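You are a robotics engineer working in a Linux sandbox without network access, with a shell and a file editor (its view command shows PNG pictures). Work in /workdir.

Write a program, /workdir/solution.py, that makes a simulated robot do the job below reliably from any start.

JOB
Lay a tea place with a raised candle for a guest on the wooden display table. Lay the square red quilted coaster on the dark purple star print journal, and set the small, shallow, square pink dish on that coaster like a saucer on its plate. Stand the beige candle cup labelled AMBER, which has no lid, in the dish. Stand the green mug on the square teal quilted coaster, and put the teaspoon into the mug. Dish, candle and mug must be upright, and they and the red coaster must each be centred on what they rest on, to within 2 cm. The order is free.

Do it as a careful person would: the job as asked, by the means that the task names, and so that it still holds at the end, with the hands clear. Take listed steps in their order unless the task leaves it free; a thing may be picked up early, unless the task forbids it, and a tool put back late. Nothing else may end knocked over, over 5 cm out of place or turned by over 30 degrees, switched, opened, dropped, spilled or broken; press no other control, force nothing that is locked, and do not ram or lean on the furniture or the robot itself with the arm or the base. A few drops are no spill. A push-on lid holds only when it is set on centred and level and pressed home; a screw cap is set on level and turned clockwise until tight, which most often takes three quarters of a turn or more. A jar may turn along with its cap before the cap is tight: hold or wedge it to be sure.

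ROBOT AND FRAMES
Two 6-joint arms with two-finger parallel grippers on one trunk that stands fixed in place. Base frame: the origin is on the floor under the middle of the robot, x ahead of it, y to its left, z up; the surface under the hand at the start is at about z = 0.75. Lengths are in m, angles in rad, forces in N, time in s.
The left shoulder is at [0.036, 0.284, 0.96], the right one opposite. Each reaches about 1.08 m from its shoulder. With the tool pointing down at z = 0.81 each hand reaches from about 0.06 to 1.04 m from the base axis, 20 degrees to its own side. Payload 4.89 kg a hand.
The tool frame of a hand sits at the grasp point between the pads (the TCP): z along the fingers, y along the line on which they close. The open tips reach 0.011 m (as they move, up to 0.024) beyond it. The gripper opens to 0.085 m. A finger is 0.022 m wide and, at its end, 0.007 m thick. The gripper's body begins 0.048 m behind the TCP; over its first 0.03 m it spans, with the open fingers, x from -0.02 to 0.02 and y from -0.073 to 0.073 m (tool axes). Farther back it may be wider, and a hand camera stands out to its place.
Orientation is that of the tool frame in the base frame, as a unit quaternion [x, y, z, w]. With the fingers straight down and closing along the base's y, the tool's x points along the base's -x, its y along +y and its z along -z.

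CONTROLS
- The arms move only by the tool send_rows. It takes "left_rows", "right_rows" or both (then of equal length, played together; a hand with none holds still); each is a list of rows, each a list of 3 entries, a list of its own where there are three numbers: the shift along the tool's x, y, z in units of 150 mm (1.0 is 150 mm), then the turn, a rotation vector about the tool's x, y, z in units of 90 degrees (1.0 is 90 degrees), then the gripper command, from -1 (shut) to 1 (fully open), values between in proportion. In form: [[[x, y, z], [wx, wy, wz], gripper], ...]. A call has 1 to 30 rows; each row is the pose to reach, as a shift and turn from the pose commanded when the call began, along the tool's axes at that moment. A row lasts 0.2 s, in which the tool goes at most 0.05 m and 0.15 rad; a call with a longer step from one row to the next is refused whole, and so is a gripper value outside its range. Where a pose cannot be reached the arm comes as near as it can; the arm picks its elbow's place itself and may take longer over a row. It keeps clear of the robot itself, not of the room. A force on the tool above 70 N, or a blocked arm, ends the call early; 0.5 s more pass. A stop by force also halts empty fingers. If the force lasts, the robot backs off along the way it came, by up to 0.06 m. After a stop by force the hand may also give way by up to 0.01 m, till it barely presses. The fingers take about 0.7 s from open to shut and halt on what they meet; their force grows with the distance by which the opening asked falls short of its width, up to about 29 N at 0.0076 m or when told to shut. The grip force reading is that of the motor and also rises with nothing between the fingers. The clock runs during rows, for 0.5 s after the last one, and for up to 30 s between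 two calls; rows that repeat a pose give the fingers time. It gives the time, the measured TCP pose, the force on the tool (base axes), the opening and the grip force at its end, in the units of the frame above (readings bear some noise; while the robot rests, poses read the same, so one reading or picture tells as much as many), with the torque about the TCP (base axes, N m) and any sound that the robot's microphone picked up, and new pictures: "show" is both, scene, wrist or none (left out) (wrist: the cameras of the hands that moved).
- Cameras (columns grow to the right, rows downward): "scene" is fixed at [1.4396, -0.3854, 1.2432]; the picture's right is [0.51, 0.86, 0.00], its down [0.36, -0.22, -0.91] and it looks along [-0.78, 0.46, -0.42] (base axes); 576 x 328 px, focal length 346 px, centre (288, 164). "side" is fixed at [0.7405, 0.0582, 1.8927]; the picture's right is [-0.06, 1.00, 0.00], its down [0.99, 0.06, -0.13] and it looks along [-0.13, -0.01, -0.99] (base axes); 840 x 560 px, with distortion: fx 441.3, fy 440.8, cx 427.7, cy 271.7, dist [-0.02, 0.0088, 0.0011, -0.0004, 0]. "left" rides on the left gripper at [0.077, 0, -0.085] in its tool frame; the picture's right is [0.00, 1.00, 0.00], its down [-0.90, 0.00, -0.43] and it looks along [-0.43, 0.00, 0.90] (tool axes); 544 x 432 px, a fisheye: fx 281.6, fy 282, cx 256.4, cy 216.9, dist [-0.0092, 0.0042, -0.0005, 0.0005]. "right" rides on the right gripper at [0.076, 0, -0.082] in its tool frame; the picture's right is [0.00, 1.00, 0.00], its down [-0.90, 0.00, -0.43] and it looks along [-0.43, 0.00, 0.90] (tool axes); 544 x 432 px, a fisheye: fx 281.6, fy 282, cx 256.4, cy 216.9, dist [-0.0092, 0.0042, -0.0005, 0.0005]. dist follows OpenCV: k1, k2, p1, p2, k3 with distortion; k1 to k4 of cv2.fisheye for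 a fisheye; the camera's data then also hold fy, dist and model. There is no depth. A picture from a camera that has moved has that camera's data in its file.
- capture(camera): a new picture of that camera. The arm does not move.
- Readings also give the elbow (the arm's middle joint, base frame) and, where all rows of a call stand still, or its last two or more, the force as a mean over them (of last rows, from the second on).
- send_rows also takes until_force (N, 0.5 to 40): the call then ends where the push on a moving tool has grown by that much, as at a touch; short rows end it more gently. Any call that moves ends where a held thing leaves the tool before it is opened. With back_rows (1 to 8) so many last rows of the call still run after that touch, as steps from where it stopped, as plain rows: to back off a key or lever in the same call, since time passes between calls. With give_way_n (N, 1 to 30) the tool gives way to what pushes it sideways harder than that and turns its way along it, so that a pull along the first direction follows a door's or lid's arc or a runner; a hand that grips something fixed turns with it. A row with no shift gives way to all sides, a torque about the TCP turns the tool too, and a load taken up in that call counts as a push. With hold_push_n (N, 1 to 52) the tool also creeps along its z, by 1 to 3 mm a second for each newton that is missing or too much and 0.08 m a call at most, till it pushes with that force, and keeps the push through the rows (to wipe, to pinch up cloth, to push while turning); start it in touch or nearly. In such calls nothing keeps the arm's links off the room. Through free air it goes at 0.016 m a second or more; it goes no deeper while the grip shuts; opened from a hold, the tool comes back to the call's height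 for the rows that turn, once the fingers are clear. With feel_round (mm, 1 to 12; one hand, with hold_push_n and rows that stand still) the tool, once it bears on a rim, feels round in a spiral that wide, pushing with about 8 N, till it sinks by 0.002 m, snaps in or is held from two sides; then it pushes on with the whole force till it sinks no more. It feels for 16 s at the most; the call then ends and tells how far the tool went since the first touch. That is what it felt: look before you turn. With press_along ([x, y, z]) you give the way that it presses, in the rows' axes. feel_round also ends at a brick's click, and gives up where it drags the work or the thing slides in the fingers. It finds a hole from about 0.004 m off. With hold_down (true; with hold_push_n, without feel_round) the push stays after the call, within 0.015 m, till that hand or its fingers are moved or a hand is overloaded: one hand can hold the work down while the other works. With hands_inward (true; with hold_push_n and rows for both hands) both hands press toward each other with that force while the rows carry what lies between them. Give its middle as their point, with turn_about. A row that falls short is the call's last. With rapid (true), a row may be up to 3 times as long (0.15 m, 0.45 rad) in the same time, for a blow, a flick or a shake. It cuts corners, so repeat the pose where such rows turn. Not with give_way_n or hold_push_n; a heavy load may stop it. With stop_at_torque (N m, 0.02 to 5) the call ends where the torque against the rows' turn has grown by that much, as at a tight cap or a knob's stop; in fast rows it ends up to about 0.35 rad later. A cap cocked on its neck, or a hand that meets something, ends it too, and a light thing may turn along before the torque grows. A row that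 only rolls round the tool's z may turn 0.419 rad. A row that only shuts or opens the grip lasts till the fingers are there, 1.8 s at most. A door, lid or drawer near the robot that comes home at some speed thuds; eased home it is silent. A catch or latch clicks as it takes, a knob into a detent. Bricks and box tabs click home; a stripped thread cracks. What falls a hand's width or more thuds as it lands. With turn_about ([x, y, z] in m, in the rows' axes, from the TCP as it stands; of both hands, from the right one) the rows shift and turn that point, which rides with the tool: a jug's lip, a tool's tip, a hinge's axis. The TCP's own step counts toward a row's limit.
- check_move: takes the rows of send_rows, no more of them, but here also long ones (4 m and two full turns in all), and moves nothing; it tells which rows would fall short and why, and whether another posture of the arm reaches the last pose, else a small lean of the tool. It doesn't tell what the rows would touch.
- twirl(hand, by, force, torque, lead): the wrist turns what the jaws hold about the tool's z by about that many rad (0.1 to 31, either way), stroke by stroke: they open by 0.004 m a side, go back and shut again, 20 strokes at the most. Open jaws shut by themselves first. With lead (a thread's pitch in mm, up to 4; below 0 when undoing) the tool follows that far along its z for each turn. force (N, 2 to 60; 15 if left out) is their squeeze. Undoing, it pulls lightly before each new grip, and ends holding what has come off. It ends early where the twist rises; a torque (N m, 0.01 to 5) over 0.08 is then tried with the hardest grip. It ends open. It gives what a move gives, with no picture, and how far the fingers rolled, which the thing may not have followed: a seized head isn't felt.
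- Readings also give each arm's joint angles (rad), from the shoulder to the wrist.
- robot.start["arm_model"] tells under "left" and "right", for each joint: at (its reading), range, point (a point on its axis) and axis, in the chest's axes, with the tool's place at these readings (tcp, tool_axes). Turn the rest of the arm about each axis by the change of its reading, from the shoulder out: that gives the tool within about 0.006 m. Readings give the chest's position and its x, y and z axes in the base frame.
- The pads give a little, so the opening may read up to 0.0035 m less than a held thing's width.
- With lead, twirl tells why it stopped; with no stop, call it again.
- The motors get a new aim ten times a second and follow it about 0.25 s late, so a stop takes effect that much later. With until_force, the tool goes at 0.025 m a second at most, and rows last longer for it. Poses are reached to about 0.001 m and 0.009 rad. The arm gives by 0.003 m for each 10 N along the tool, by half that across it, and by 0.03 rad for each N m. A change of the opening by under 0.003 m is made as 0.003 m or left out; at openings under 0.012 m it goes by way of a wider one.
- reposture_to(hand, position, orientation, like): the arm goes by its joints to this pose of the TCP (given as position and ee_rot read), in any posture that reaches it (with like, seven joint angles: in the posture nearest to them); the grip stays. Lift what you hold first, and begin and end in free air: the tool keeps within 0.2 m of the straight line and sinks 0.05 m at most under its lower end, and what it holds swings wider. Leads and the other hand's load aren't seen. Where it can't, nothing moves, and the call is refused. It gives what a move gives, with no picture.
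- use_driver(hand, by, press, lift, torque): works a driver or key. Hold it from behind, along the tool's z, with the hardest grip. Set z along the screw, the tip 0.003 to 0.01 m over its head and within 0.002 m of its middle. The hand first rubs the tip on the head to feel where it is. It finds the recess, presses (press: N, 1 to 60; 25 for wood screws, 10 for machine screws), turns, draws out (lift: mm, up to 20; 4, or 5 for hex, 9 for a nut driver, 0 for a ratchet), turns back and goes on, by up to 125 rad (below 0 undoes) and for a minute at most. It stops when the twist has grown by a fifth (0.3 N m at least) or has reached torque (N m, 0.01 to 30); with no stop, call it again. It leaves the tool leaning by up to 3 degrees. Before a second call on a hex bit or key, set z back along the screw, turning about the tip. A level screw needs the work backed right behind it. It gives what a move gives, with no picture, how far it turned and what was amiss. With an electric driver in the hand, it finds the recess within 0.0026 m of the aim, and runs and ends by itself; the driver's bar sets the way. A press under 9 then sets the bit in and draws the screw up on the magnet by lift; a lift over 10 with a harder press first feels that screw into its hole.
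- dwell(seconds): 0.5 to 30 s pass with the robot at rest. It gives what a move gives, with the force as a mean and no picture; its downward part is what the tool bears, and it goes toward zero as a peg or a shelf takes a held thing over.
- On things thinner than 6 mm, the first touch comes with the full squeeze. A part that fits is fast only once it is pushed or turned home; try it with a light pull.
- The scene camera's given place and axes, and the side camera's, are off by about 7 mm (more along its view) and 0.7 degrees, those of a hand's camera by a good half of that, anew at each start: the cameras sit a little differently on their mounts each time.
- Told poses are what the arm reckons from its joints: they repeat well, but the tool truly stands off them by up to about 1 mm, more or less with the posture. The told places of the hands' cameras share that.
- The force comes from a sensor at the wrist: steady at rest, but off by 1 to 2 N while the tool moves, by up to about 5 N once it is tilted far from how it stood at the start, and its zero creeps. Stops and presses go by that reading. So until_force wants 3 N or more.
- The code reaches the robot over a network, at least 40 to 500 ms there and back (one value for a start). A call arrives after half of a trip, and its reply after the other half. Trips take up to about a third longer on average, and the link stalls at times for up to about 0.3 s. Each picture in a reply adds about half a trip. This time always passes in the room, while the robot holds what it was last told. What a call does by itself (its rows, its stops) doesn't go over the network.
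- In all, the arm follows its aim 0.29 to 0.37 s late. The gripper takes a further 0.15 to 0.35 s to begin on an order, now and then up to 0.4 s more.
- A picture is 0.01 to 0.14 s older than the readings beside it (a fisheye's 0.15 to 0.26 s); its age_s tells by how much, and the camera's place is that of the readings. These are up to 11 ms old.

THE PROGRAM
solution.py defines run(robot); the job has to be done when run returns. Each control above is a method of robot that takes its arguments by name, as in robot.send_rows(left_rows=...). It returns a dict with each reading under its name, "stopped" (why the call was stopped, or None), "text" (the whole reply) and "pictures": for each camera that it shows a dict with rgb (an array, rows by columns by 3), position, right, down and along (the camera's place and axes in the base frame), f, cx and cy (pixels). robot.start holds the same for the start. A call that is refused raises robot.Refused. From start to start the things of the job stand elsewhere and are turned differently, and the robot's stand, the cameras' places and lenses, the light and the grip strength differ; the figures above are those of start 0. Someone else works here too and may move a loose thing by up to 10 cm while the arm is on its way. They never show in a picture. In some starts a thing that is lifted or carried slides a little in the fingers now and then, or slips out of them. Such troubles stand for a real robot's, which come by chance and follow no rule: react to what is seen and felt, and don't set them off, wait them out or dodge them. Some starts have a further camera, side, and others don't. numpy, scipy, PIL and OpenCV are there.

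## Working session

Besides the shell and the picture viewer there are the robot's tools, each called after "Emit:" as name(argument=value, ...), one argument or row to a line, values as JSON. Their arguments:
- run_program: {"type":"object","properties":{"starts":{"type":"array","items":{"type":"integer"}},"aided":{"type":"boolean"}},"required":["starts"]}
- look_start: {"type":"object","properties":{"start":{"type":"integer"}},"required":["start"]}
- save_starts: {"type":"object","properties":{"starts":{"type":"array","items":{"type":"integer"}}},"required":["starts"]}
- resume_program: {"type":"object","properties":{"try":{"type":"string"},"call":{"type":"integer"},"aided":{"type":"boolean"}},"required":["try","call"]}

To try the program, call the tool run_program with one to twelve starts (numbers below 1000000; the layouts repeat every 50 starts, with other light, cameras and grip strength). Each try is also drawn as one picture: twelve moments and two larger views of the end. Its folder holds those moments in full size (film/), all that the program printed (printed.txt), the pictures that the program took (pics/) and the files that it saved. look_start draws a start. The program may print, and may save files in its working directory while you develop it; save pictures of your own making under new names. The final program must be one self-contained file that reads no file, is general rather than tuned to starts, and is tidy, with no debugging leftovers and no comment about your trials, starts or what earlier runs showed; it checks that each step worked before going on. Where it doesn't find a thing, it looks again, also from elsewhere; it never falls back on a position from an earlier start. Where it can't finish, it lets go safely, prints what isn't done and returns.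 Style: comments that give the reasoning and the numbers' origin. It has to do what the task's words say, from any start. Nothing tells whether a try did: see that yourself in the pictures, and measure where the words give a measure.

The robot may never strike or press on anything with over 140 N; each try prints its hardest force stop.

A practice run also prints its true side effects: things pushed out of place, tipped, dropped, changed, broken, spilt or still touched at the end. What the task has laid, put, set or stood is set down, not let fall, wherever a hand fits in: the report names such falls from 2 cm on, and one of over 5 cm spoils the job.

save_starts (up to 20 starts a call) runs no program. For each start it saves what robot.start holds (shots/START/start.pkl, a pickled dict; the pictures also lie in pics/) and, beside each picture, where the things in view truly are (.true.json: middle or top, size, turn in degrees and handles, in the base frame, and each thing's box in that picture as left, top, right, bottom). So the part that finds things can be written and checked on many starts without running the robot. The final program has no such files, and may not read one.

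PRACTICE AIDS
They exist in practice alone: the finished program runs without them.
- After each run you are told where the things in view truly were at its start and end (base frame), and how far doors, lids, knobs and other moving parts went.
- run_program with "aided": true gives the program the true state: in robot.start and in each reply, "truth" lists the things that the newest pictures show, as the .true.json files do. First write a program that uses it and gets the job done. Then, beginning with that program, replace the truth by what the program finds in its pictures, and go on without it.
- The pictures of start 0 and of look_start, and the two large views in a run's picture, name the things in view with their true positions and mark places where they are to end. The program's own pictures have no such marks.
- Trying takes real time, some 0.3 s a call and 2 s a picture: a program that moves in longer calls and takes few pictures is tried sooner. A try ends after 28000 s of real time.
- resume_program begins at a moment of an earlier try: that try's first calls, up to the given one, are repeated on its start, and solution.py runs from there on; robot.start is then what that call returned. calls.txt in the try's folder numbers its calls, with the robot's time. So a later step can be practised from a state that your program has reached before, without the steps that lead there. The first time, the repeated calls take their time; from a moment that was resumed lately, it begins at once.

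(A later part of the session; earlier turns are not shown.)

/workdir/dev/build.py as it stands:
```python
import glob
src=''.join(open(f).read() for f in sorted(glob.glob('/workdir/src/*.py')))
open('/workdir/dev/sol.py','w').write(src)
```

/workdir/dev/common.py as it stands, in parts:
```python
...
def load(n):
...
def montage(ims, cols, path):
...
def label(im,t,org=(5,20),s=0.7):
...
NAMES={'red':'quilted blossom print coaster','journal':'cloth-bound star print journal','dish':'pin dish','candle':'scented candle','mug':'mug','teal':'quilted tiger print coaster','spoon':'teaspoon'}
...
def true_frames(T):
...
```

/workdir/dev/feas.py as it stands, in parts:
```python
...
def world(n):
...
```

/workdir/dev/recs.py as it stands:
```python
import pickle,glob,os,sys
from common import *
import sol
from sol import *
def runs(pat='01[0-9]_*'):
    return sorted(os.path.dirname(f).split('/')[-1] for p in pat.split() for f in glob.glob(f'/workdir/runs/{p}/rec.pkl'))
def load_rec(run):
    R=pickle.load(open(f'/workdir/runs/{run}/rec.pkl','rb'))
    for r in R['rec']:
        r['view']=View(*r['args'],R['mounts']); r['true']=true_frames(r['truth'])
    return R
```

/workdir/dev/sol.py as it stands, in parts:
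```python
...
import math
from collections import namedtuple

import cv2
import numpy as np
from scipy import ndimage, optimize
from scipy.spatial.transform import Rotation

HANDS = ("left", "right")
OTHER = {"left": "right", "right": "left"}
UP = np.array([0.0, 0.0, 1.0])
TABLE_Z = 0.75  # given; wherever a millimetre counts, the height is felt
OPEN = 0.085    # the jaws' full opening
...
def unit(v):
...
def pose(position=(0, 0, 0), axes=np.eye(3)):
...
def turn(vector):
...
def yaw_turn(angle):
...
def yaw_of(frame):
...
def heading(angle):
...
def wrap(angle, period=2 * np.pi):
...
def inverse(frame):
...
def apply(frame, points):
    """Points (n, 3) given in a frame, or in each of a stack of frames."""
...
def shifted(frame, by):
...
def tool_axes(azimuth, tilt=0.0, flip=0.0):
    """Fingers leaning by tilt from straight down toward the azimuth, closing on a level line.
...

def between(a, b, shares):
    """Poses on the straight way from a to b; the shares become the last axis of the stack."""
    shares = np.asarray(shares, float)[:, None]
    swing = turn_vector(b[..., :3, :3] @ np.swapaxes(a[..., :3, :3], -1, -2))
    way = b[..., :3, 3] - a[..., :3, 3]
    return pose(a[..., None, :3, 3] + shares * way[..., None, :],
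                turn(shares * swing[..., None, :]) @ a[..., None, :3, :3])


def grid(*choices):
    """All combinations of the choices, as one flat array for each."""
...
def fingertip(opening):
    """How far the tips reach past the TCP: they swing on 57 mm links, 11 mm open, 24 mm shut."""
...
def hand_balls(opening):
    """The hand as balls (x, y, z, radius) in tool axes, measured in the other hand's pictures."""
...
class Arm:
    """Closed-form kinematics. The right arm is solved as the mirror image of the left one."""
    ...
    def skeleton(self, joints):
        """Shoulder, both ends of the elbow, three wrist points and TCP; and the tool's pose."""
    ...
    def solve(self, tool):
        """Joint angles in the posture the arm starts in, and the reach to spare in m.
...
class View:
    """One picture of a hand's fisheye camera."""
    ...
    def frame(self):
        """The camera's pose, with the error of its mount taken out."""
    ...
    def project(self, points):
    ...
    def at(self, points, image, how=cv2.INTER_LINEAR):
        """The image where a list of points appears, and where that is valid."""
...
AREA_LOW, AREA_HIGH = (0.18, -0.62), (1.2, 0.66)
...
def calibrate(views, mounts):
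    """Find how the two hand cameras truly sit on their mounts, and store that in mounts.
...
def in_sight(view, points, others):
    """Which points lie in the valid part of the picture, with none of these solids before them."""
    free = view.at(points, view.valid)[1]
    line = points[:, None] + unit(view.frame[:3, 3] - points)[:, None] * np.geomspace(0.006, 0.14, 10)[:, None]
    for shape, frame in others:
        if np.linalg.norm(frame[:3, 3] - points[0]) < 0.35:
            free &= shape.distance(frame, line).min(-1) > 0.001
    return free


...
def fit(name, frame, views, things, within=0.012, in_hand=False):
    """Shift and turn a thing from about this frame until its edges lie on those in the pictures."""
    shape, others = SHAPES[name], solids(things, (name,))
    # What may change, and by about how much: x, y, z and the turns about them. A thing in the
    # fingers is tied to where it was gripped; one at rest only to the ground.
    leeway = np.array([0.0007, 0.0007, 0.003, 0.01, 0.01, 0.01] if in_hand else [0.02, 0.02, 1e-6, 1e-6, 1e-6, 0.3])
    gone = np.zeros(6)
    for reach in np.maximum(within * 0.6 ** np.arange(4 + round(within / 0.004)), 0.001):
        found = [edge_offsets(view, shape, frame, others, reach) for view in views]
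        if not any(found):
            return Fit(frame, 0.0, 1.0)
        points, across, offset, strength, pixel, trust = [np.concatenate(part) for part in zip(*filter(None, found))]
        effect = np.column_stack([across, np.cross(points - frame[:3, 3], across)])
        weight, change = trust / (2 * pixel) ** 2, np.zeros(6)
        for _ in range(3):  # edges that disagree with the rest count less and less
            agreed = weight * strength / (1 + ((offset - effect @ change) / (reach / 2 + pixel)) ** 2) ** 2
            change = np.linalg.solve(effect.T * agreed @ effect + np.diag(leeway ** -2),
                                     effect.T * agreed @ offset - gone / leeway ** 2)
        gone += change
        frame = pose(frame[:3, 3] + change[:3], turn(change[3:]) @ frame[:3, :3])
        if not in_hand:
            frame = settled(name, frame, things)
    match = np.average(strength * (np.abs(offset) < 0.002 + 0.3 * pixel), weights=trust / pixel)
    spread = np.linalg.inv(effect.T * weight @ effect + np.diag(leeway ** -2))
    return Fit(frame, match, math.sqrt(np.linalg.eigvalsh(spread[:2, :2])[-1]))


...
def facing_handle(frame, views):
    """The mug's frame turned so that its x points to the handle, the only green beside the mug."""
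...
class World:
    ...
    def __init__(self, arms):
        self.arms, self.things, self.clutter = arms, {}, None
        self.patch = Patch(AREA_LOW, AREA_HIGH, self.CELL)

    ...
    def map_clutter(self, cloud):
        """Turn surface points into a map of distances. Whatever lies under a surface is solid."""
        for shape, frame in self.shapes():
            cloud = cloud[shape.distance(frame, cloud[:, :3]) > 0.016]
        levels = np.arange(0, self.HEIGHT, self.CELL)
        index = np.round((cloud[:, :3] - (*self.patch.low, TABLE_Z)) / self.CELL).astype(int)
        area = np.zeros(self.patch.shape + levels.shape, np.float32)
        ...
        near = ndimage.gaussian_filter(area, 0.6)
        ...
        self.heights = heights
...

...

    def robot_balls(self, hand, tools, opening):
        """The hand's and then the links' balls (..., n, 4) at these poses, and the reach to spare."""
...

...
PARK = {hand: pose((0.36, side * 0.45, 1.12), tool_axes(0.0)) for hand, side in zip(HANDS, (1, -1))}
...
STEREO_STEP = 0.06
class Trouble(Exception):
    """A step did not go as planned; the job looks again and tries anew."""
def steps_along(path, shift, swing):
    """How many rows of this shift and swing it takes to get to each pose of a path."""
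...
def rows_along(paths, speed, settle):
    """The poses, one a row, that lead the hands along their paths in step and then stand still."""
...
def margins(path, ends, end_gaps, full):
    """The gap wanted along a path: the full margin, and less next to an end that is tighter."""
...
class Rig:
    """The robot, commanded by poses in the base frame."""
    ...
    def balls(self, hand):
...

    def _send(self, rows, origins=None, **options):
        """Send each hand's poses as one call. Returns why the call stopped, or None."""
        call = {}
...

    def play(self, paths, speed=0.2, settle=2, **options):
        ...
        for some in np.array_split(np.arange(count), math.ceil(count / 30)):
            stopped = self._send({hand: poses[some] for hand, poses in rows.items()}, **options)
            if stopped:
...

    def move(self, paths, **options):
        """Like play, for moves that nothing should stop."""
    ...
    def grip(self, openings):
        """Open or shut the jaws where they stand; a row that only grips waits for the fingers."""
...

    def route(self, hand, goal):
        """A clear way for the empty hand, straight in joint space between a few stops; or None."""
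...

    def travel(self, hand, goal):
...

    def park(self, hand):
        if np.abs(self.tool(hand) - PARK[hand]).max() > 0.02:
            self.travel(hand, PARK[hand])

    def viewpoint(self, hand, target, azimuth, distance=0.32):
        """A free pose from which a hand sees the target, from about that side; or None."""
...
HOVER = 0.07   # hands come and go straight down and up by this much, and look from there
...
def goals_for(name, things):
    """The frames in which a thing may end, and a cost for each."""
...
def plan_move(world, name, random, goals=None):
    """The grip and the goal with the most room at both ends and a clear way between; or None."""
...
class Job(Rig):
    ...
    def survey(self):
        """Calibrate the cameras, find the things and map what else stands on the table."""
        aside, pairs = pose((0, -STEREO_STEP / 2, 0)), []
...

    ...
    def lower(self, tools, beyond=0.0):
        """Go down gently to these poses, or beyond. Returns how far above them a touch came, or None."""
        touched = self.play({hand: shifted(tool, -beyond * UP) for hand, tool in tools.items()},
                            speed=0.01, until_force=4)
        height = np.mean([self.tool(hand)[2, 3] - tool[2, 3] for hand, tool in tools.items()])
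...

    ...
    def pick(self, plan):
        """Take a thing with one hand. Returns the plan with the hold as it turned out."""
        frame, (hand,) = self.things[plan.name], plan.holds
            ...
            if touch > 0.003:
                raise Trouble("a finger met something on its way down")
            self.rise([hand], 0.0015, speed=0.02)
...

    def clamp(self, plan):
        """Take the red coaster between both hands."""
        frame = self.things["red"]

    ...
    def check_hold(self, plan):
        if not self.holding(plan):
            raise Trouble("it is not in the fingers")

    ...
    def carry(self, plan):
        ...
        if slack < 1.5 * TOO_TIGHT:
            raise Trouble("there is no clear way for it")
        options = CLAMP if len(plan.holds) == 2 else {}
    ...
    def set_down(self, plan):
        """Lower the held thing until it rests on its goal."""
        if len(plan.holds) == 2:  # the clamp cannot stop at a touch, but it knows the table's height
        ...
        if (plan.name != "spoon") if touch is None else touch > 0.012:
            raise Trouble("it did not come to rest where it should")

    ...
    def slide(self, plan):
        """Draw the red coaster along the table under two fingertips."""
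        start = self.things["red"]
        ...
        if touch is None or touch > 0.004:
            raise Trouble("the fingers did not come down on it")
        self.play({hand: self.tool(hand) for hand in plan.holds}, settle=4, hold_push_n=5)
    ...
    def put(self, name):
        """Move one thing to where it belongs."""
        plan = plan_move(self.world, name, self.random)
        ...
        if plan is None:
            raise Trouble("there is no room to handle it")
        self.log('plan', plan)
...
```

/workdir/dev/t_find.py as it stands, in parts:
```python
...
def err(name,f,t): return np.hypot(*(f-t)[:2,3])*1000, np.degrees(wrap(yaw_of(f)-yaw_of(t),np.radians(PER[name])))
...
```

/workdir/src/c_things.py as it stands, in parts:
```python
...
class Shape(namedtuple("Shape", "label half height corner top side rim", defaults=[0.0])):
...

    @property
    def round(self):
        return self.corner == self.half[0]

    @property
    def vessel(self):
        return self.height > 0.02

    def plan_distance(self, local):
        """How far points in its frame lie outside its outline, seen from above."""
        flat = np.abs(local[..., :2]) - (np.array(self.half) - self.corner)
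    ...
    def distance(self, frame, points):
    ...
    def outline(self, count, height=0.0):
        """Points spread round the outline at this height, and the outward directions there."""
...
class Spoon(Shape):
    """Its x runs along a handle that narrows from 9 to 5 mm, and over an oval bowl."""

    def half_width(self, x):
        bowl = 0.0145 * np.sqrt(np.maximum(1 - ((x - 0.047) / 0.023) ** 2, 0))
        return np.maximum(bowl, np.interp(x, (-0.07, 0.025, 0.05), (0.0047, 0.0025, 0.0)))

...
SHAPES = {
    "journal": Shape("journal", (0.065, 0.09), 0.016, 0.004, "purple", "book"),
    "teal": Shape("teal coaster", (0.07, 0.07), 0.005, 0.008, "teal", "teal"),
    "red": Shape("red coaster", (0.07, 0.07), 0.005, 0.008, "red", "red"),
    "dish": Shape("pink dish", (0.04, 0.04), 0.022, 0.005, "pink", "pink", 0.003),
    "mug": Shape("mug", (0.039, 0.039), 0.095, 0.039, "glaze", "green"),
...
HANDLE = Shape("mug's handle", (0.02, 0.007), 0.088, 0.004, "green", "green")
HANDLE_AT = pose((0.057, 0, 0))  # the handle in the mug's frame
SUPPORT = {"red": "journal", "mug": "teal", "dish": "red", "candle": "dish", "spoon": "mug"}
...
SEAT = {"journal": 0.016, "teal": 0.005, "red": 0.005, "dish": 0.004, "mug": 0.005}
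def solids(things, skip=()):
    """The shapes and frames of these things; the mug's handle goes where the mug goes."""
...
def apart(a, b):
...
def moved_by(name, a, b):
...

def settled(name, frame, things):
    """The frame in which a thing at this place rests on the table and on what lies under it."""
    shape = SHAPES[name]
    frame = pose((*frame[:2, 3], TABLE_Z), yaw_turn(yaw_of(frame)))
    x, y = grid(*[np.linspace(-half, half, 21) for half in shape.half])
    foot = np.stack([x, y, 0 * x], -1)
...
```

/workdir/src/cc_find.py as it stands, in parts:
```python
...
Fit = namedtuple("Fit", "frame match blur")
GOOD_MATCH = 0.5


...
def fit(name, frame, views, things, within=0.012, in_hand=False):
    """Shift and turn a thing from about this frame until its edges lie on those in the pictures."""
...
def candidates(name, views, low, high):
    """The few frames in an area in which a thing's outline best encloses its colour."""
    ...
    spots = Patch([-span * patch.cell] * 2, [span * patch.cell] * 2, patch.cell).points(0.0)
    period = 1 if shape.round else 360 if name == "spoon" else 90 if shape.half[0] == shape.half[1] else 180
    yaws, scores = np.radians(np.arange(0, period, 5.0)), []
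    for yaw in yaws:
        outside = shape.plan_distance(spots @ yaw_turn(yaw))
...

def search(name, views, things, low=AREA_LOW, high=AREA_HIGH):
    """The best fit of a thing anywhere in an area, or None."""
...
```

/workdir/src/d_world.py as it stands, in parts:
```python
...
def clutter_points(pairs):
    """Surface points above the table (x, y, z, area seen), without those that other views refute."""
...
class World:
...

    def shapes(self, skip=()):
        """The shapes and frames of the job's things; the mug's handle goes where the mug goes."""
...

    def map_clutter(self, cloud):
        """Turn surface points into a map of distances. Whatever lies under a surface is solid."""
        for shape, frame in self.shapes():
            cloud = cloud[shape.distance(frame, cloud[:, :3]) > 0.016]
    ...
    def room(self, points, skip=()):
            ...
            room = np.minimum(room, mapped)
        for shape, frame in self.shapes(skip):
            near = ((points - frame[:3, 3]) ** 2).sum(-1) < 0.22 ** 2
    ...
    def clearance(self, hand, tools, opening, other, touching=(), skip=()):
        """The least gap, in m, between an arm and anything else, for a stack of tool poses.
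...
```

```bash
cd /workdir; python3 - <<'E'
import re
p='src/d_world.py'; s=open(p).read()
a=s.index('    def shapes(self'); b=s.index('    def map_clutter')
s=s[:a]+s[b:]
s=s.replace('for shape, frame in self.shapes():','for shape, frame in solids(self.things):').replace('for shape, frame in self.shapes(skip):','for shape, frame in solids(self.things, skip):')
open(p,'w').write(s)
E
cd dev; python3 build.py; cat > offl.py <<'E'
from recs import *
import time
class Fake:
    class Refused(Exception): pass
    def __init__(s,start): s.start=start
def rig_of(run):
    cache=f'/workdir/dev/cache_{run}.pkl'
    if not os.path.exists(cache):
        R=load_rec(run); S=[r for r in R['rec'] if r['tag']=='survey']; V=[r['view'] for r in S]
        st={k:v for k,v in R['start'].items() if k!='pictures'}
        pickle.dump((st,clutter_points(list(zip(V[::2],V[1::2]))),S[-1]['true']),open(cache,'wb'))
    st,cloud,T=pickle.load(open(cache,'rb'))
    r=Rig(Fake(st)); r.reading=dict(st); r.world.things.update(T); r.world.map_clutter(cloud)
    for h in HANDS: place(r,h,PARK[h])
    return r
def place(r,h,T): r.reading[h+'_position']=T[:3,3].copy(); r.reading[h+'_ee_rot']=Rotation.from_matrix(T[:3,:3]).as_quat()
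def desc(w,p):
    if p is None: return 'NONE'
    h=list(p.holds)[0]; T=w.things[p.name]@p.holds[h]
    return '%s g%2.0f t%2.0f%s az%d w%2.0f'%(h[0] if len(p.holds)==1 else 'b',p.gap*1000,np.degrees(np.arccos(min(1,-T[2,2]))),'f' if T[2,0]>0.01 else ' ',np.degrees(np.arctan2(T[1,2],T[0,2])),(p.width or p.opening)*1000)
E
cat > t_route.py <<'E'
from offl import *
for run in runs(sys.argv[1]):
    r=rig_of(run); w=r.world
    for name in ('red','mug','dish','candle','spoon'):
        t=time.time(); p=plan_move(w,name,r.random); t1=time.time()-t
        if p is None: print(run,name,'NONE'); w.things[name]=goals_for(name,w.things)[0][0]; continue
        out=[]
        for h in p.holds:
            goal=shifted(w.things[name]@p.holds[h],HOVER*UP); t=time.time()
            r.reading[h+'_width']=p.opening
            path=r.route(h,goal); out.append('%s %.1fs'%('NOWAY' if path is None else 'ok %d'%steps_along(path,.04,.125)[-1],time.time()-t))
            if path is None:
                arm=w.arms[h]; print('   joints',np.degrees(arm.solve(PARK[h])[0]).round(),np.degrees(arm.solve(goal)[0]).round(),'gap',r.clearance(h,goal[None]),'goal',goal[:3,3].round(3))
                for d in ((0,0,1),(-1,0,0),(-1,0,1),(-1,0,.5),(-1,-.5,.5),(-1,.5,.5)):
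                    print('   ',d,(1000*r.clearance(h,shifted(goal,unit(np.array(d,float))*np.arange(0,.3,.03)[:,None]))).round())
        print(run,name,desc(w,p),'%.1fs'%t1,out,flush=True)
        w.things[name]=p.goal
E
python3 t_route.py '010_start0 010_start3 010_start12 010_start27'
```

```text
010_start0 red b g 2 t 0  az0 w60 0.7s ['ok 9 0.0s', 'ok 26 0.0s']
010_start0 mug r g29 t 0  az0 w78 1.9s ['ok 14 0.0s']
010_start0 dish r g 6 t38f az-13 w80 0.6s ['ok 28 0.4s']
010_start0 candle l g25 t61f az19 w68 0.6s ['ok 26 0.1s']
010_start0 spoon r g31 t 0  az0 w 8 0.6s ['ok 12 0.0s']
010_start12 red b g24 t 0  az0 w60 0.8s ['ok 9 0.0s', 'ok 17 0.0s']
010_start12 mug l g28 t 0  az0 w78 1.6s ['ok 17 0.0s']
010_start12 dish r g10 t 0  az0 w80 1.3s ['ok 20 0.0s']
010_start12 candle l g17 t61  az17 w68 0.6s ['ok 22 0.2s']
010_start12 spoon r g32 t 0  az0 w 8 0.5s ['ok 7 0.0s']
010_start27 red b g24 t 0  az0 w60 0.7s ['ok 9 0.0s', 'ok 23 0.0s']
010_start27 mug r g28 t 0  az0 w78 1.4s ['ok 19 0.0s']
010_start27 dish r g13 t30f az29 w 4 0.8s ['ok 24 0.0s']
010_start27 candle l g12 t55f az9 w68 0.6s ['ok 25 0.0s']
010_start27 spoon r g32 t 0  az0 w 8 0.6s ['ok 10 0.0s']
010_start3 red b g 2 t 0  az0 w60 0.6s ['ok 10 0.0s', 'ok 25 0.0s']
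010_start3 mug l g28 t 0  az0 w78 1.4s ['ok 16 0.0s']
010_start3 dish r g11 t15f az-24 w80 1.0s ['ok 23 0.0s']
010_start3 candle l g24 t30  az7 w68 0.7s ['ok 22 0.0s']
010_start3 spoon r g32 t 0  az0 w 8 0.5s ['ok 13 0.0s']
```

```bash
cd /workdir/runs; for d in 010_*; do echo $d $(stat -c '%w' $d | cut -c12-19) $(stat -c '%y' $d/log.txt | cut -c12-19) $(stat -c '%y' $d/rec.pkl | cut -c12-19) $(ls $d/pics | wc -l) $(ls -t $d/pics/*png | tail -1 | xargs stat -c '%y' | cut -c12-19); done; du -sh .; df -h . | tail -1; cd ../dev; cat > t_spoon.py <<'E'
from recs import *
ims=[]
for run in runs('008_* 010_*'):
    R=load_rec(run)
    for r in R['rec']:
        if r['tag'] in ('final','look spoon','look mug') and 'mug' in r['true']:
            v=r['view']; c=r['true']['mug'][:3,3]+0.08*UP; p=v.project(c); d=np.linalg.norm(c-v.frame[:3,3])
            if not(20<p[0]<520 and 20<p[1]<410) or d>0.45 or (r['tag']=='look mug' and len(ims)%3): continue
            s=int(0.075/d*281); im=cv2.getRectSubPix(r['args'][1]['rgb'],(2*s,2*s),tuple(map(float,p)))
            ims.append(label(cv2.resize(im,(190,190),interpolation=cv2.INTER_CUBIC),run[9:]+r['tag'][:7],(2,12),0.4))
montage(ims[:32],8,'../view/a.png')
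E
python3 t_spoon.py
```

```text
010_start0 20:47:07 21:08:04 21:09:00 96 00:00:00
010_start12 20:47:08 21:04:05 21:05:03 82 00:00:00
010_start21 20:47:05 21:05:10 21:06:04 88 00:00:00
010_start27 20:48:21 21:12:26 21:13:28 100 00:00:00
010_start3 20:47:04 21:09:07 21:10:05 92 00:00:00
010_start36 20:48:23 21:08:21 21:09:04 108 00:00:00
620M	.
/dev/vda        252G  2.3G   79G   3% /
```

View /workdir/view/a.png

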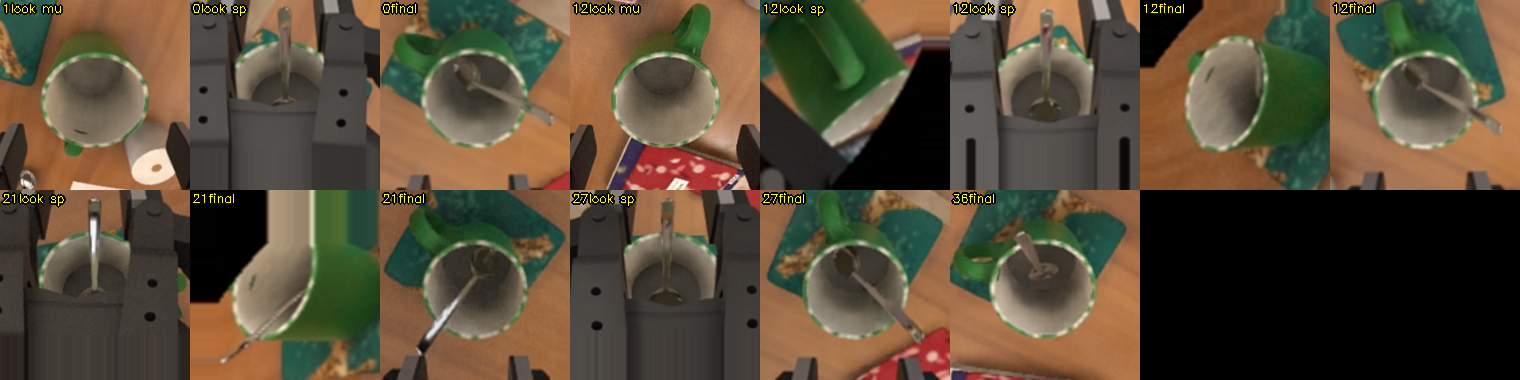

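```bash
cd /workdir; python3 - <<'E'
p='src/c_things.py'; s=open(p).read()
s=s.replace('''    def plan_distance(self, local):
        """How far points in its frame lie''','''    @property
    def period(self):
        """The least turn after which its outline is the same."""
        return 1e-6 if self.round else np.pi / 2 if self.half[0] == self.half[1] else np.pi

    def plan_distance(self, local):
        """How far points in its frame lie''')
s=s.replace('''over an oval bowl."""

''','''over an oval bowl."""

    period = 2 * np.pi

''')
s=s.replace('''def settled(name''','''def spoon_in(mug, yaw, pitch):
    """The spoon's frames with its bowl on one side of the mug's floor, sloping by pitch degrees."""
    tip = mug @ pose(axes=yaw_turn(yaw)) @ pose((0.014, 0, SEAT["mug"]), turn((0, math.radians(pitch), 0)))
    return tip @ pose((-0.07, 0, -0.006))


def settled(name''')
open(p,'w').write(s)
p='src/cc_find.py'; s=open(p).read()
s=s.replace('''    period = 1 if shape.round else 360 if name == "spoon" else 90 if shape.half[0] == shape.half[1] else 180
    yaws, scores = np.radians(np.arange(0, period, 5.0)), []
''','''    yaws, scores = np.arange(0, shape.period, math.radians(5)), []
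''')
a=s.index('def search(')
s=s[:a]+'''def leaning_spoon(mug, views):
    """The fit of a spoon that leans in the mug: its handle is a narrow stripe across the inside."""
    frames = spoon_in(mug, np.radians(np.arange(0, 360, 2.0)), 62)  # the slope at which it meets the rim
    points = apply(frames, np.array([(x, 0, 0.007) for x in np.linspace(-0.062, 0.02, 14)]))
    stripe, seen = 0.0, 0.0
    for view in views:
        sight = unit(view.frame[:3, 3] - points)
        below_rim = np.maximum(mug[2, 3] + SHAPES["mug"].height - points[..., 2:], 0)
        through = np.linalg.norm((points + sight * below_rim / np.maximum(sight[..., 2:], 0.01) - mug[:3, 3])[..., :2], axis=-1)
        across = unit(np.cross(frames[:, None, :3, 0], sight))
        spots = points[..., None, :] + across[..., None, :] * np.arange(-0.009, 0.01, 0.0015)[:, None]
        colours, valid = view.at(spots.reshape(-1, 3), np.log(view.rgb + 8))
        colours = colours.reshape(spots.shape)
        # The handle is 5 to 9 mm wide: it differs from both spots 6 mm aside, which are alike.
        left, middle, right = colours[..., :5, :], colours[..., 4:9, :], colours[..., 8:, :]
        contrast = np.abs(middle - (left + right) / 2).mean(-1) - np.abs(left - right).mean(-1) / 2
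        visible = valid.reshape(spots.shape[:-1]).all(-1) & ((below_rim[..., 0] == 0) | (through < 0.033))
        visible &= np.linalg.norm(view.frame[:3, 3] - mug[:3, 3]) < 0.5
        stripe += (visible * np.clip(contrast.max(-1) / 0.15, 0, 1)).sum(-1)
        seen += visible.sum(-1)
    match = stripe / np.maximum(seen, 11)
    return Fit(frames[np.argmax(match)], match.max(), 0.001 if seen.min() >= 11 else 1.0)


def search(name, views, things, low=AREA_LOW, high=AREA_HIGH):
    """The fits of a thing anywhere in an area, the best one first."""
    fits = [fit(name, settled(name, frame, things), views, things) for frame in candidates(name, views, low, high)]
    return sorted(fits, key=lambda found: -found.match)


def refind(name, frame, views, things):
    """The fit of a thing where it was; or, if that is clearly better, where it has been moved to."""
    if name == "spoon" and leans(frame):
        stay = leaning_spoon(things.get("mug", frame), views)
    else:
        stay = fit(name, settled(name, frame, things), views, things, within=0.003)
    if stay.match > 0.7 or stay.blur > 0.004:
        return stay
    reach = 0.1 + max(SHAPES[name].half)  # someone may have moved it by 0.1 m
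    others = [fit(name, settled(name, frame, things), views, things)]
    others += search(name, views, things, frame[:2, 3] - reach, frame[:2, 3] + reach)
    best = max(others, key=lambda found: found.match * (found.blur < 0.003))
    if best.match < max(SURE_MATCH, stay.match + 0.2) or best.blur > 0.003:
        return stay
    turned = yaw_of(best.frame) - yaw_of(frame)
    return best._replace(frame=best.frame @ pose(axes=yaw_turn(wrap(turned, SHAPES[name].period) - turned)))
'''
s=s.replace('GOOD_MATCH = 0.5\n','FAIR_MATCH, SURE_MATCH = 0.45, 0.6  # things in plain view match by 0.6 to 0.9, look-alikes by up to 0.5\n')
open(p,'w').write(s)
p='src/c_things.py'; s=open(p).read()
s=s.replace('''def spoon_in(mug''','''def leans(frame):
    return abs(frame[2, 0]) > 0.5


def spoon_in(mug''')
open(p,'w').write(s)
E
cd dev; python3 build.py; cat > t_lean.py <<'E'
from recs import *
for run in runs(sys.argv[1]):
    R=load_rec(run); pos=[];neg=[]
    for r in R['rec']:
        if 'mug' not in r['true'] or 'teaspoon' not in r['truth']: continue
        f=leaning_spoon(r['true']['mug'],[r['view']]); inside=r['tag'] in('final','look spoon') and r['truth']['teaspoon'].get('tilt',0)>40
        if inside: pos.append((r['tag'][:5],round(float(f.match),2),f.blur))
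        elif f.match>0: neg.append(round(float(f.match),2))
    print(run,pos,'neg',sorted(neg)[::-1][:5])
E
python3 t_lean.py '008_* 010_*'
cat > t_watch.py <<'E'
from recs import *
from t_find import err
import collections,time
rng=np.random.default_rng(1); C=collections.Counter(); t0=time.time(); n=0
for run in runs(sys.argv[1]):
    R=load_rec(run)
    for i,r in enumerate(R['rec']):
        if r['tag']=='final' or (r['tag']=='survey' and i%4>1 and i<8) or (r['tag']=='survey' and i>=8 and i%2): continue
        T=dict(r['true']); v=r['view']; held=r['tag'][5:] if r['tag'].startswith('held') else None
        if len(T)<7: continue
        if held: T[held]=r['things'][held]
        n+=1
        for name in T:
            if name==held or r['truth'][NAMES[name]].get('tilt',0)>5 or T[name][2,3]<0.74 or NAMES[name] not in r['seen']: continue
            f=refind(name,T[name],[v],T); d=moved_by(name,f.frame,T[name])
            C[name,'n']+=1
            if f.match>SURE_MATCH and f.blur<0.003 and d>0.005+3*f.blur: print('FALSE',run,i,r['tag'],name,'%.0fmm m%.2f b%.1f'%(d*1000,f.match,f.blur*1000),f.frame[:3,3].round(3),flush=True)
            if len(sys.argv)>2 and T[name][2,3]<0.752 and np.linalg.norm(v.frame[:3,3]-T[name][:3,3])<0.7:
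                old=pose(T[name][:3,3]+rng.uniform(0.02,0.1)*heading(rng.uniform(0,6.3)),T[name][:3,:3]); U=dict(T); U[name]=old
                f=refind(name,old,[v],U); far='far' if np.linalg.norm(v.frame[:3,3]-T[name][:3,3])>0.45 else 'near'
                k='miss' if f.match<=SURE_MATCH or f.blur>=0.003 else 'found' if err(name,f.frame,T[name])[0]<6 else 'WRONG'
                C[name,far,k]+=1
print(sorted(C.items(),key=str),(time.time()-t0)/n)
E
(python3 t_watch.py '010_start0 010_start12 010_start21' 1 > w1.txt &  python3 t_watch.py '010_start27 010_start36 008_start1' 1 > w2.txt; wait); cat w1.txt w2.txt
```

```text
008_start1 [] neg [1.0, 0.91, 0.78, 0.7, 0.69]
008_start3 [] neg [0.87, 0.86, 0.65, 0.61, 0.56]
010_start0 [('look ', 0.83, 1.0), ('final', 0.0, 1.0), ('final', 0.96, 0.001)] neg [1.0, 1.0, 0.82, 0.81, 0.65]
010_start12 [('look ', 0.84, 1.0), ('final', 0.54, 1.0), ('final', 0.97, 0.001)] neg [1.0, 0.84, 0.8, 0.7, 0.64]
010_start21 [('look ', 0.99, 1.0), ('final', 0.54, 1.0), ('final', 1.0, 0.001)] neg [1.0, 1.0, 0.98, 0.92, 0.8]
010_start27 [('look ', 0.82, 1.0), ('final', 0.0, 1.0), ('final', 0.94, 0.001)] neg [0.93, 0.65, 0.64, 0.59, 0.59]
010_start3 [] neg [0.98, 0.94, 0.89, 0.86, 0.81]
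010_start36 [('look ', 0.91, 1.0), ('final', 0.86, 1.0), ('final', 0.99, 0.001)] neg [0.96, 0.69, 0.65, 0.62, 0.61]
[(('candle', 'far', 'WRONG'), 1), (('candle', 'far', 'found'), 6), (('candle', 'far', 'miss'), 32), (('candle', 'n'), 84), (('candle', 'near', 'found'), 8), (('candle', 'near', 'miss'), 16), (('dish', 'far', 'miss'), 30), (('dish', 'n'), 81), (('dish', 'near', 'found'), 22), (('dish', 'near', 'miss'), 11), (('journal', 'far', 'WRONG'), 1), (('journal', 'far', 'found'), 9), (('journal', 'far', 'miss'), 7), (('journal', 'n'), 85), (('journal', 'near', 'WRONG'), 3), (('journal', 'near', 'found'), 32), (('journal', 'near', 'miss'), 28), (('mug', 'far', 'found'), 12), (('mug', 'far', 'miss'), 2), (('mug', 'n'), 82), (('mug', 'near', 'found'), 19), (('mug', 'near', 'miss'), 20), (('red', 'far', 'found'), 6), (('red', 'far', 'miss'), 5), (('red', 'n'), 63), (('red', 'near', 'found'), 19), (('red', 'near', 'miss'), 6), (('spoon', 'far', 'found'), 4), (('spoon', 'far', 'miss'), 37), (('spoon', 'n'), 79), (('spoon', 'near', 'found'), 6), (('spoon', 'near', 'miss'), 26), (('teal', 'far', 'found'), 6), (('teal', 'far', 'miss'), 16), (('teal', 'n'), 85), (('teal', 'near', 'found'), 29), (('teal', 'near', 'miss'), 34)] 0.7117642150205724
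FALSE 010_start27 26 look red red 17mm m0.88 b0.5 [0.547 0.182 0.758]
FALSE 010_start27 27 look red red 17mm m0.84 b1.3 [0.55  0.18  0.758]
FALSE 010_start27 28 look red red 17mm m0.88 b0.3 [0.546 0.182 0.758]
FALSE 010_start27 31 look mug red 17mm m0.85 b1.0 [0.547 0.181 0.758]
FALSE 010_start27 33 held dish red 17mm m0.90 b0.3 [0.548 0.18  0.758]
FALSE 010_start27 36 held dish red 17mm m0.90 b0.3 [0.548 0.18  0.758]
FALSE 010_start27 39 held dish red 17mm m0.89 b0.3 [0.548 0.18  0.758]
FALSE 010_start27 42 held spoon red 17mm m0.87 b1.0 [0.549 0.182 0.758]
FALSE 010_start27 43 look spoon red 17mm m0.89 b1.0 [0.549 0.182 0.758]
[(('candle', 'far', 'found'), 5), (('candle', 'far', 'miss'), 36), (('candle', 'n'), 97), (('candle', 'near', 'WRONG'), 1), (('candle', 'near', 'found'), 21), (('candle', 'near', 'miss'), 11), (('dish', 'far', 'found'), 1), (('dish', 'far', 'miss'), 34), (('dish', 'n'), 94), (('dish', 'near', 'found'), 19), (('dish', 'near', 'miss'), 9), (('journal', 'far', 'found'), 7), (('journal', 'far', 'miss'), 7), (('journal', 'n'), 99), (('journal', 'near', 'WRONG'), 1), (('journal', 'near', 'found'), 41), (('journal', 'near', 'miss'), 37), (('mug', 'far', 'found'), 10), (('mug', 'far', 'miss'), 10), (('mug', 'n'), 96), (('mug', 'near', 'WRONG'), 1), (('mug', 'near', 'found'), 17), (('mug', 'near', 'miss'), 24), (('red', 'far', 'found'), 5), (('red', 'far', 'miss'), 12), (('red', 'n'), 95), (('red', 'near', 'found'), 34), (('red', 'near', 'miss'), 11), (('spoon', 'far', 'WRONG'), 3), (('spoon', 'far', 'found'), 3), (('spoon', 'far', 'miss'), 51), (('spoon', 'n'), 94), (('spoon', 'near', 'found'), 8), (('spoon', 'near', 'miss'), 23), (('teal', 'far', 'found'), 6), (('teal', 'far', 'miss'), 18), (('teal', 'n'), 99), (('teal', 'near', 'WRONG'), 1), (('teal',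 'near', 'found'), 35), (('teal', 'near', 'miss'), 39)] 0.7155550778514207
```

```bash
cd /workdir; python3 - <<'E'
p='src/cc_find.py'; s=open(p).read()
a=s.index('def leaning_spoon'); b=s.index('def search(')
s=s[:a]+'''def leaning_spoon(mug, views):
    """The fit of a spoon that leans in the mug: its handle is a stripe across the plain inside."""
    frames = spoon_in(mug, np.radians(np.arange(0, 360, 2.0)), 62)  # the slope at which it meets the rim
    points = apply(frames, np.array([(x, 0, 0.007) for x in np.linspace(-0.062, 0.03, 16)]))
    mouth = mug[:3, 3] + SHAPES["mug"].height * UP
    stripe, seen = np.zeros(len(frames)), np.zeros(len(frames))
    for view in views:
        eye = view.frame[:3, 3]
        if np.linalg.norm(eye - mouth) > 0.4 or unit(eye - mouth)[2] < 0.8:
            continue  # too far, or too slanting to look into the mug
        sight = unit(eye - points)
        inside = np.linalg.norm(points + sight * (mouth[2] - points[..., 2:]) / sight[..., 2:] - mouth, axis=-1) < 0.029
        across = unit(np.cross(frames[:, None, :3, 0], sight))
        spots = points[..., None, :] + across[..., None, :] * np.arange(-0.009, 0.01, 0.0015)[:, None]
        colours, valid = view.at(spots.reshape(-1, 3), np.log(view.rgb + 8))
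        colours = colours.reshape(spots.shape)
        # The handle is 5 to 9 mm wide: it differs from both spots 6 mm aside, which are alike.
        left, middle, right = colours[..., :5, :], colours[..., 4:9, :], colours[..., 8:, :]
        contrast = np.abs(middle - (left + right) / 2).mean(-1) - np.abs(left - right).mean(-1) / 2
        visible = inside & valid.reshape(spots.shape[:-1]).all(-1)
        stripe += (visible * np.clip(contrast.max(-1) / 0.15, 0, 1)).sum(-1)
        seen += visible.sum(-1)
    match = stripe / np.maximum(seen, 7)
    return Fit(frames[np.argmax(match)], match.max(), 0.001 if seen.min() >= 4 else 1.0)


'''+s[b:]
open(p,'w').write(s)
E
cd dev; python3 build.py; python3 t_lean.py '008_* 010_*'
```

```text
008_start1 [] neg [0.39, 0.28, 0.28, 0.26, 0.25]
008_start3 [] neg [0.35, 0.31, 0.3, 0.22, 0.21]
010_start0 [('look ', 0.8, 1.0), ('final', 0.0, 1.0), ('final', 1.0, 0.001)] neg [0.7, 0.4, 0.38, 0.34, 0.34]
010_start12 [('look ', 0.81, 1.0), ('final', 0.0, 1.0), ('final', 1.0, 0.001)] neg [0.79, 0.55, 0.4, 0.29, 0.27]
010_start21 [('look ', 1.0, 1.0), ('final', 0.0, 1.0), ('final', 1.0, 0.001)] neg [1.0, 0.49, 0.47, 0.39, 0.34]
010_start27 [('look ', 0.71, 1.0), ('final', 0.0, 1.0), ('final', 0.98, 0.001)] neg [0.94, 0.36, 0.34, 0.32, 0.29]
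010_start3 [] neg [0.48, 0.36, 0.31, 0.24, 0.22]
010_start36 [('look ', 0.0, 1.0), ('final', 0.8, 1.0), ('final', 0.99, 0.001)] neg [0.4, 0.39, 0.34, 0.32, 0.29]
```

```bash
cd /workdir; cp -r src dev/src_old; python3 - <<'E'
import re
def sub(p,*pairs):
    s=open(p).read()
    for a,b in pairs:
        assert s.count(a)==1,(p,a,s.count(a)); s=s.replace(a,b)
    open(p,'w').write(s)
sub('src/a_geom.py',('from collections import namedtuple\n','from collections import namedtuple\nfrom contextlib import suppress\nfrom dataclasses import dataclass\n'),
 ('from scipy import ndimage, optimize\n','from scipy import ndimage, optimize\nfrom scipy.spatial import Delaunay\n'),
 ('def between(a, b, shares):','''def levelled(frame, height):
    return pose((*frame[:2, 3], height), yaw_turn(yaw_of(frame)))


def between(a, b, shares):'''))
sub('src/c_things.py',('    frame = pose((*frame[:2, 3], TABLE_Z), yaw_turn(yaw_of(frame)))\n','    frame = levelled(frame, TABLE_Z)\n'))
sub('src/cc_find.py',('np.geomspace(0.006, 0.14, 10)','np.geomspace(0.003, 0.14, 12)'),
('''    gone = np.zeros(6)
''','''    frame, gone = frame if in_hand else settled(name, frame, things), np.zeros(6)
'''),
('''    match = np.average(''','''    if name == "red":  # where it lies askew on an edge, the hands take it as if it lay flat below
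        frame = levelled(frame, apply(frame, shape.skin())[:, 2].min())
    match = np.average('''),
('''            return Fit(frame, 0.0, 1.0)''','''            return Fit(frame, 0.0, np.inf)'''),
('''    match = stripe / np.maximum(seen, 7)
    return Fit(frames[np.argmax(match)], match.max(), 0.001 if seen.min() >= 4 else 1.0)''','''    match = (stripe / np.maximum(seen, 7)) ** 2  # the best of so many lines always shows a little
    return Fit(frames[np.argmax(match)], match.max(), 0.001) if seen.min() >= 4 else Fit(frames[0], 0.0, np.inf)'''),
('''    fits = [fit(name, settled(name, frame, things), views, things) for frame in candidates(name, views, low, high)]
''','''    fits = [fit(name, frame, views, things) for frame in candidates(name, views, low, high)]
    if name == "spoon" and "mug" in things:
        fits.append(leaning_spoon(things["mug"], views))
'''),
('fit(name, settled(name, frame, things), views, things, within=0.003)','fit(name, frame, views, things, within=0.003)'),
('''    others = [fit(name, settled(name, frame, things), views, things)]
    others += search(''','''    others = [fit(name, frame, views, things)] + search('''),
)
sub('src/d_world.py',('''        self.arms, self.things, self.clutter = arms, {}, None
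''','''        self.arms, self.things, self.cloud, self.clutter = arms, {}, None, None
        self.top = None  # a stretch of the table top that is known to bear things
'''),
('''        levels = np.arange(0, self.HEIGHT, self.CELL)
''','''        self.cloud, levels = cloud, np.arange(0, self.HEIGHT, self.CELL)
'''),
('''    def robot_balls(self''','''    def over_top(self, frames):
        return self.top.find_simplex(frames[..., :2, 3]) >= 0

    def robot_balls(self'''))
s=open('src/e_rig.py').read()
a=s.index('    def route(self'); b=s.index('    def park(self')
s=s[:a]+'''    def free_way(self, hand, start, goal):
        """A clear way for the empty hand, straight in joint space between a few stops; or None."""
        arm = self.world.arms[hand]
        ends = np.array([start, goal])
        first, last = arm.solve(ends)[0]
        end_gaps = self.clearance(hand, ends)
        best, best_slack = None, -0.004
        for count, stops in ((1, 0), (30, 1), (60, 2), (150, 2)):
            shares = np.sort(self.random.uniform(0, 1, (count, stops, 1)), 1)
            detour = self.random.uniform((-0.2, -0.12, 0.0), (0.04, 0.12, 0.22), (count, stops, 3))
            joints = np.broadcast_to([first, last], (count, 2, 6))
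            if stops:
                middle = arm.solve(shifted(arm.skeleton(first + shares * (last - first))[1], detour))[0]
                joints = np.concatenate([joints[:, :1], middle, joints[:, 1:]], 1)
            share = np.linspace(0, 1, 1 + 48 // (stops + 1))[1:, None]
            joints = (joints[:, :-1, None] + share * np.diff(joints, axis=1)[:, :, None]).reshape(count, -1, 6)
            paths = arm.skeleton(joints)[1]
            slack = np.minimum((self.clearance(hand, paths) - margins(paths, ends, end_gaps, 0.03)).min(-1), 0)
            choice = np.argmax(slack * 1000 - steps_along(paths, 0.04, 0.125)[:, -1] / 30)
            if slack[choice] > best_slack:
                best, best_slack = np.concatenate([paths[choice, :-1], goal[None]]), slack[choice]
            if best_slack == 0:
                break
        return best

    def way_out(self, hand, tool):
        """The straight way that best leads from a tight spot into the open."""
        directions = unit(self.random.normal((-0.6, 0.0, 0.8), 0.6, (80, 1, 3)))
        lines = shifted(tool, directions * np.linspace(0.015, 0.15, 10)[:, None])
        gaps = np.minimum(self.clearance(hand, lines), 0.04)
        return lines[np.argmax(3 * gaps.min(-1) + gaps.mean(-1))]

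    def route(self, hand, goal):
        """The poses that lead the empty hand to a goal."""
        path = self.free_way(hand, self.tool(hand), goal)
        if path is not None:
            return path
        leave, arrive = self.way_out(hand, self.tool(hand)), self.way_out(hand, goal)
        path = self.free_way(hand, leave[-1], arrive[-1])
        tightest = min(self.clearance(hand, np.array([self.tool(hand), goal])).min(), 0) - 0.004
        if path is None or self.clearance(hand, np.concatenate([leave, arrive])).min() < tightest:
            raise Trouble(f"the {hand} hand has no clear way")
        return np.concatenate([leave, path, arrive[::-1], goal[None]])

'''+s[b:]
open('src/e_rig.py','w').write(s)
sub('src/e_rig.py',('''    def park(self, hand):
        if np.abs(self.tool(hand) - PARK[hand]).max() > 0.02:
            self.travel(hand, PARK[hand])
''','''    def park(self, hands=HANDS):
        for hand in sorted(hands, key=lambda h: -self.tool(h)[2, 3]):  # the higher one has the freer way
            if np.abs(self.tool(hand) - PARK[hand]).max() > 0.02:
                self.move({hand: self.route(hand, PARK[hand])})
'''))
s=open('src/e_rig.py').read().replace('self._send(','self.send(').replace('def _send(','def send(').replace('''"""Send each hand's poses as one call. Returns why the call stopped, or None."""''','''"""Send each hand's poses as one call, counted from the origins if given. Returns why it stopped."""''')
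open('src/e_rig.py','w').write(s)
E
cat > src/f_plan.py <<'E'


# ---------------------------------------------------------------- choosing grips and ways

AMPLE, TOO_TIGHT = 0.025, -0.006  # gaps; the balls and the map are some 6 mm fatter than life
HOVER = 0.07  # hands come and go straight down and up by this much, and look from there

# holds: for each hand a stack of tool poses in the thing's frame; opening: the jaws' on the way in
# and out; width: what lies between them; cost: for each pose, how much clearance it is worth less.
Grips = namedtuple("Grips", "holds opening width cost")
# The frames in which a thing may end, their costs, and the thing that they are on, if any.
Goals = namedtuple("Goals", "frames cost support")


@dataclass
class Plan:
    """One of the grips and one of the goals, and the least gap of the arms at either end."""

    name: str
    holds: dict
    opening: float
    width: float
    goal: np.ndarray
    support: str
    gap: float

    def tools(self, frames, lift=0.0):
        return {hand: shifted(frames @ hold, lift * UP) for hand, hold in self.holds.items()}


def finger_drop(width, tilt):
    """How far below the TCP the lowest corner of a leaning finger is; a pad is 22 mm wide."""
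    return fingertip(width) * np.cos(tilt) + 0.011 * np.sin(tilt)


def grips_for(name):
    """The ways to hold a thing. Leaning hands and shallow grips reach farther, at a cost."""
    quarter = np.arange(4) * np.pi / 2
    if name == "red":
        # The coaster is stiff and wider than the jaws, so it is clamped between both hands: each
        # sets the sides of its two fingers against an edge, with its camera on the outside.
        holds = {hand: pose(-0.081 * heading(quarter + half) + (fingertip(0.03) + 0.001) * UP, tool_axes(quarter + half))
                 for hand, half in zip(HANDS, (0, np.pi))}
        return [Grips(holds, 0.03, 0.162, np.zeros(4))]  # its 0.14 m and half a finger on each side
    # Each way: the TCP ahead of the thing's middle, beside it and over its foot; opening; width; cost.
    if name == "spoon":
        # Leaning toward the bowl shares the turn into the mug between picking up and setting
        # down; with the camera on the bowl's side, it has both the spoon and the mug in view.
        azimuth, tilt, flip = grid([0], np.radians([0, 10, 20, 35]), (0, 1))
        ways = [(-0.055, 0, finger_drop(0.008, tilt) + 0.001, 0.03, 0.008, 0.015 * (1 - flip) + 0.015 * (tilt < 0.5))]
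    elif name == "dish":  # across it, with 2.5 mm of play a side, or by one wall
        azimuth, tilt, flip, back = grid(quarter, np.radians([0, 15, 30, 38, 44, 50, 55]), (0, 1), (0.008, 0.025))
        ways = [(-back * np.sin(tilt) ** 0.5, 0, finger_drop(0.08, tilt) + 0.003, OPEN, 0.08, 0.2 * back)]
        ways += [(-back * np.sin(tilt) ** 0.5, wall, finger_drop(0.004, tilt) + SEAT["dish"] + 0.003, 0.024, 0.004,
                  0.003 + 0.2 * back) for wall in (-0.038, 0.038)]
    else:  # round things across, near the top, where they hang steady and the palm is free
        azimuth, tilt, flip, back = grid(np.radians(np.arange(0, 360, 6)),
                                         np.radians([0, 15, 30, 40, 48, 55, 61, 67, 73]), (0, 1), (0, 0.009))
        ways = [(-back * np.sin(tilt), 0, SHAPES[name].height - 0.02 + 0.006 * np.sin(tilt), OPEN,
                 2 * SHAPES[name].corner, 0.5 * back)]
    found = []
    for ahead, aside, height, opening, width, cost in ways:
        place = np.reshape(ahead, (-1, 1)) * heading(azimuth) + aside * heading(azimuth + np.pi / 2) + height[:, None] * UP
        holds = pose(place, tool_axes(azimuth, tilt, flip))
        some = np.unique(holds.round(5) + 0.0, axis=0, return_index=True)[1]
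        found += [Grips({hand: holds[some]}, opening, width, (cost + 0.008 * tilt)[some]) for hand in HANDS]
    return found


def goals_for(name, things):
    """Where the job wants a thing."""
    support, yaw = SUPPORT[name], np.radians(np.arange(0, 360, 15.0))
    frames = things[support] @ pose(SEAT[support] * UP, yaw_turn(yaw))
    if name == "mug":  # its middle is 19 mm from its axis if the handle counts; this suits both
        frames = frames @ pose((-0.008, 0, 0))
    if name == "spoon":  # its handle stays just off the rim
        frames = spoon_in(things["mug"], yaw, 66)
    squared = name in ("red", "dish")  # these look right with their edges along those beneath
    return Goals(frames, 0.004 * squared * (np.abs(wrap(yaw, np.pi / 2)) > 0.01), support)


def with_parts(name):
    return (name, "handle") if name == "mug" else (name,)


def skin_of(name):
    handle = [apply(HANDLE_AT, HANDLE.skin()[::2])] if name == "mug" else []
    return np.concatenate([SHAPES[name].skin()] + handle)


def free_places(world, name, shun=()):
    """Bare spots of the table for a thing: near it, and away from the things named in shun."""
    here = levelled(world.things[name], TABLE_Z)
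    x, y = grid(*[np.linspace(-0.24, 0.24, 33)] * 2)
    frames = shifted(here, np.stack([x, y, 0 * x], -1))
    free = world.room(apply(frames, skin_of(name)), with_parts(name)).min(-1) > 0.008
    cost = 0.3 * np.hypot(x, y) + sum(np.maximum(0.24 - apart(frames, world.things[other]), 0) for other in shun)
    some = [k for k in np.argsort(cost) if free[k] and (world.over_top(frames[k]) or x[k] == y[k] == 0)][:60]
    return Goals(frames[some], cost[some], None)


def hold_clearance(world, frames, holds, opening, **exceptions):
    """The least gap of the arms that hold a thing in these frames; an idle arm is parked."""
    tools = {hand: frames @ hold for hand, hold in holds.items()}
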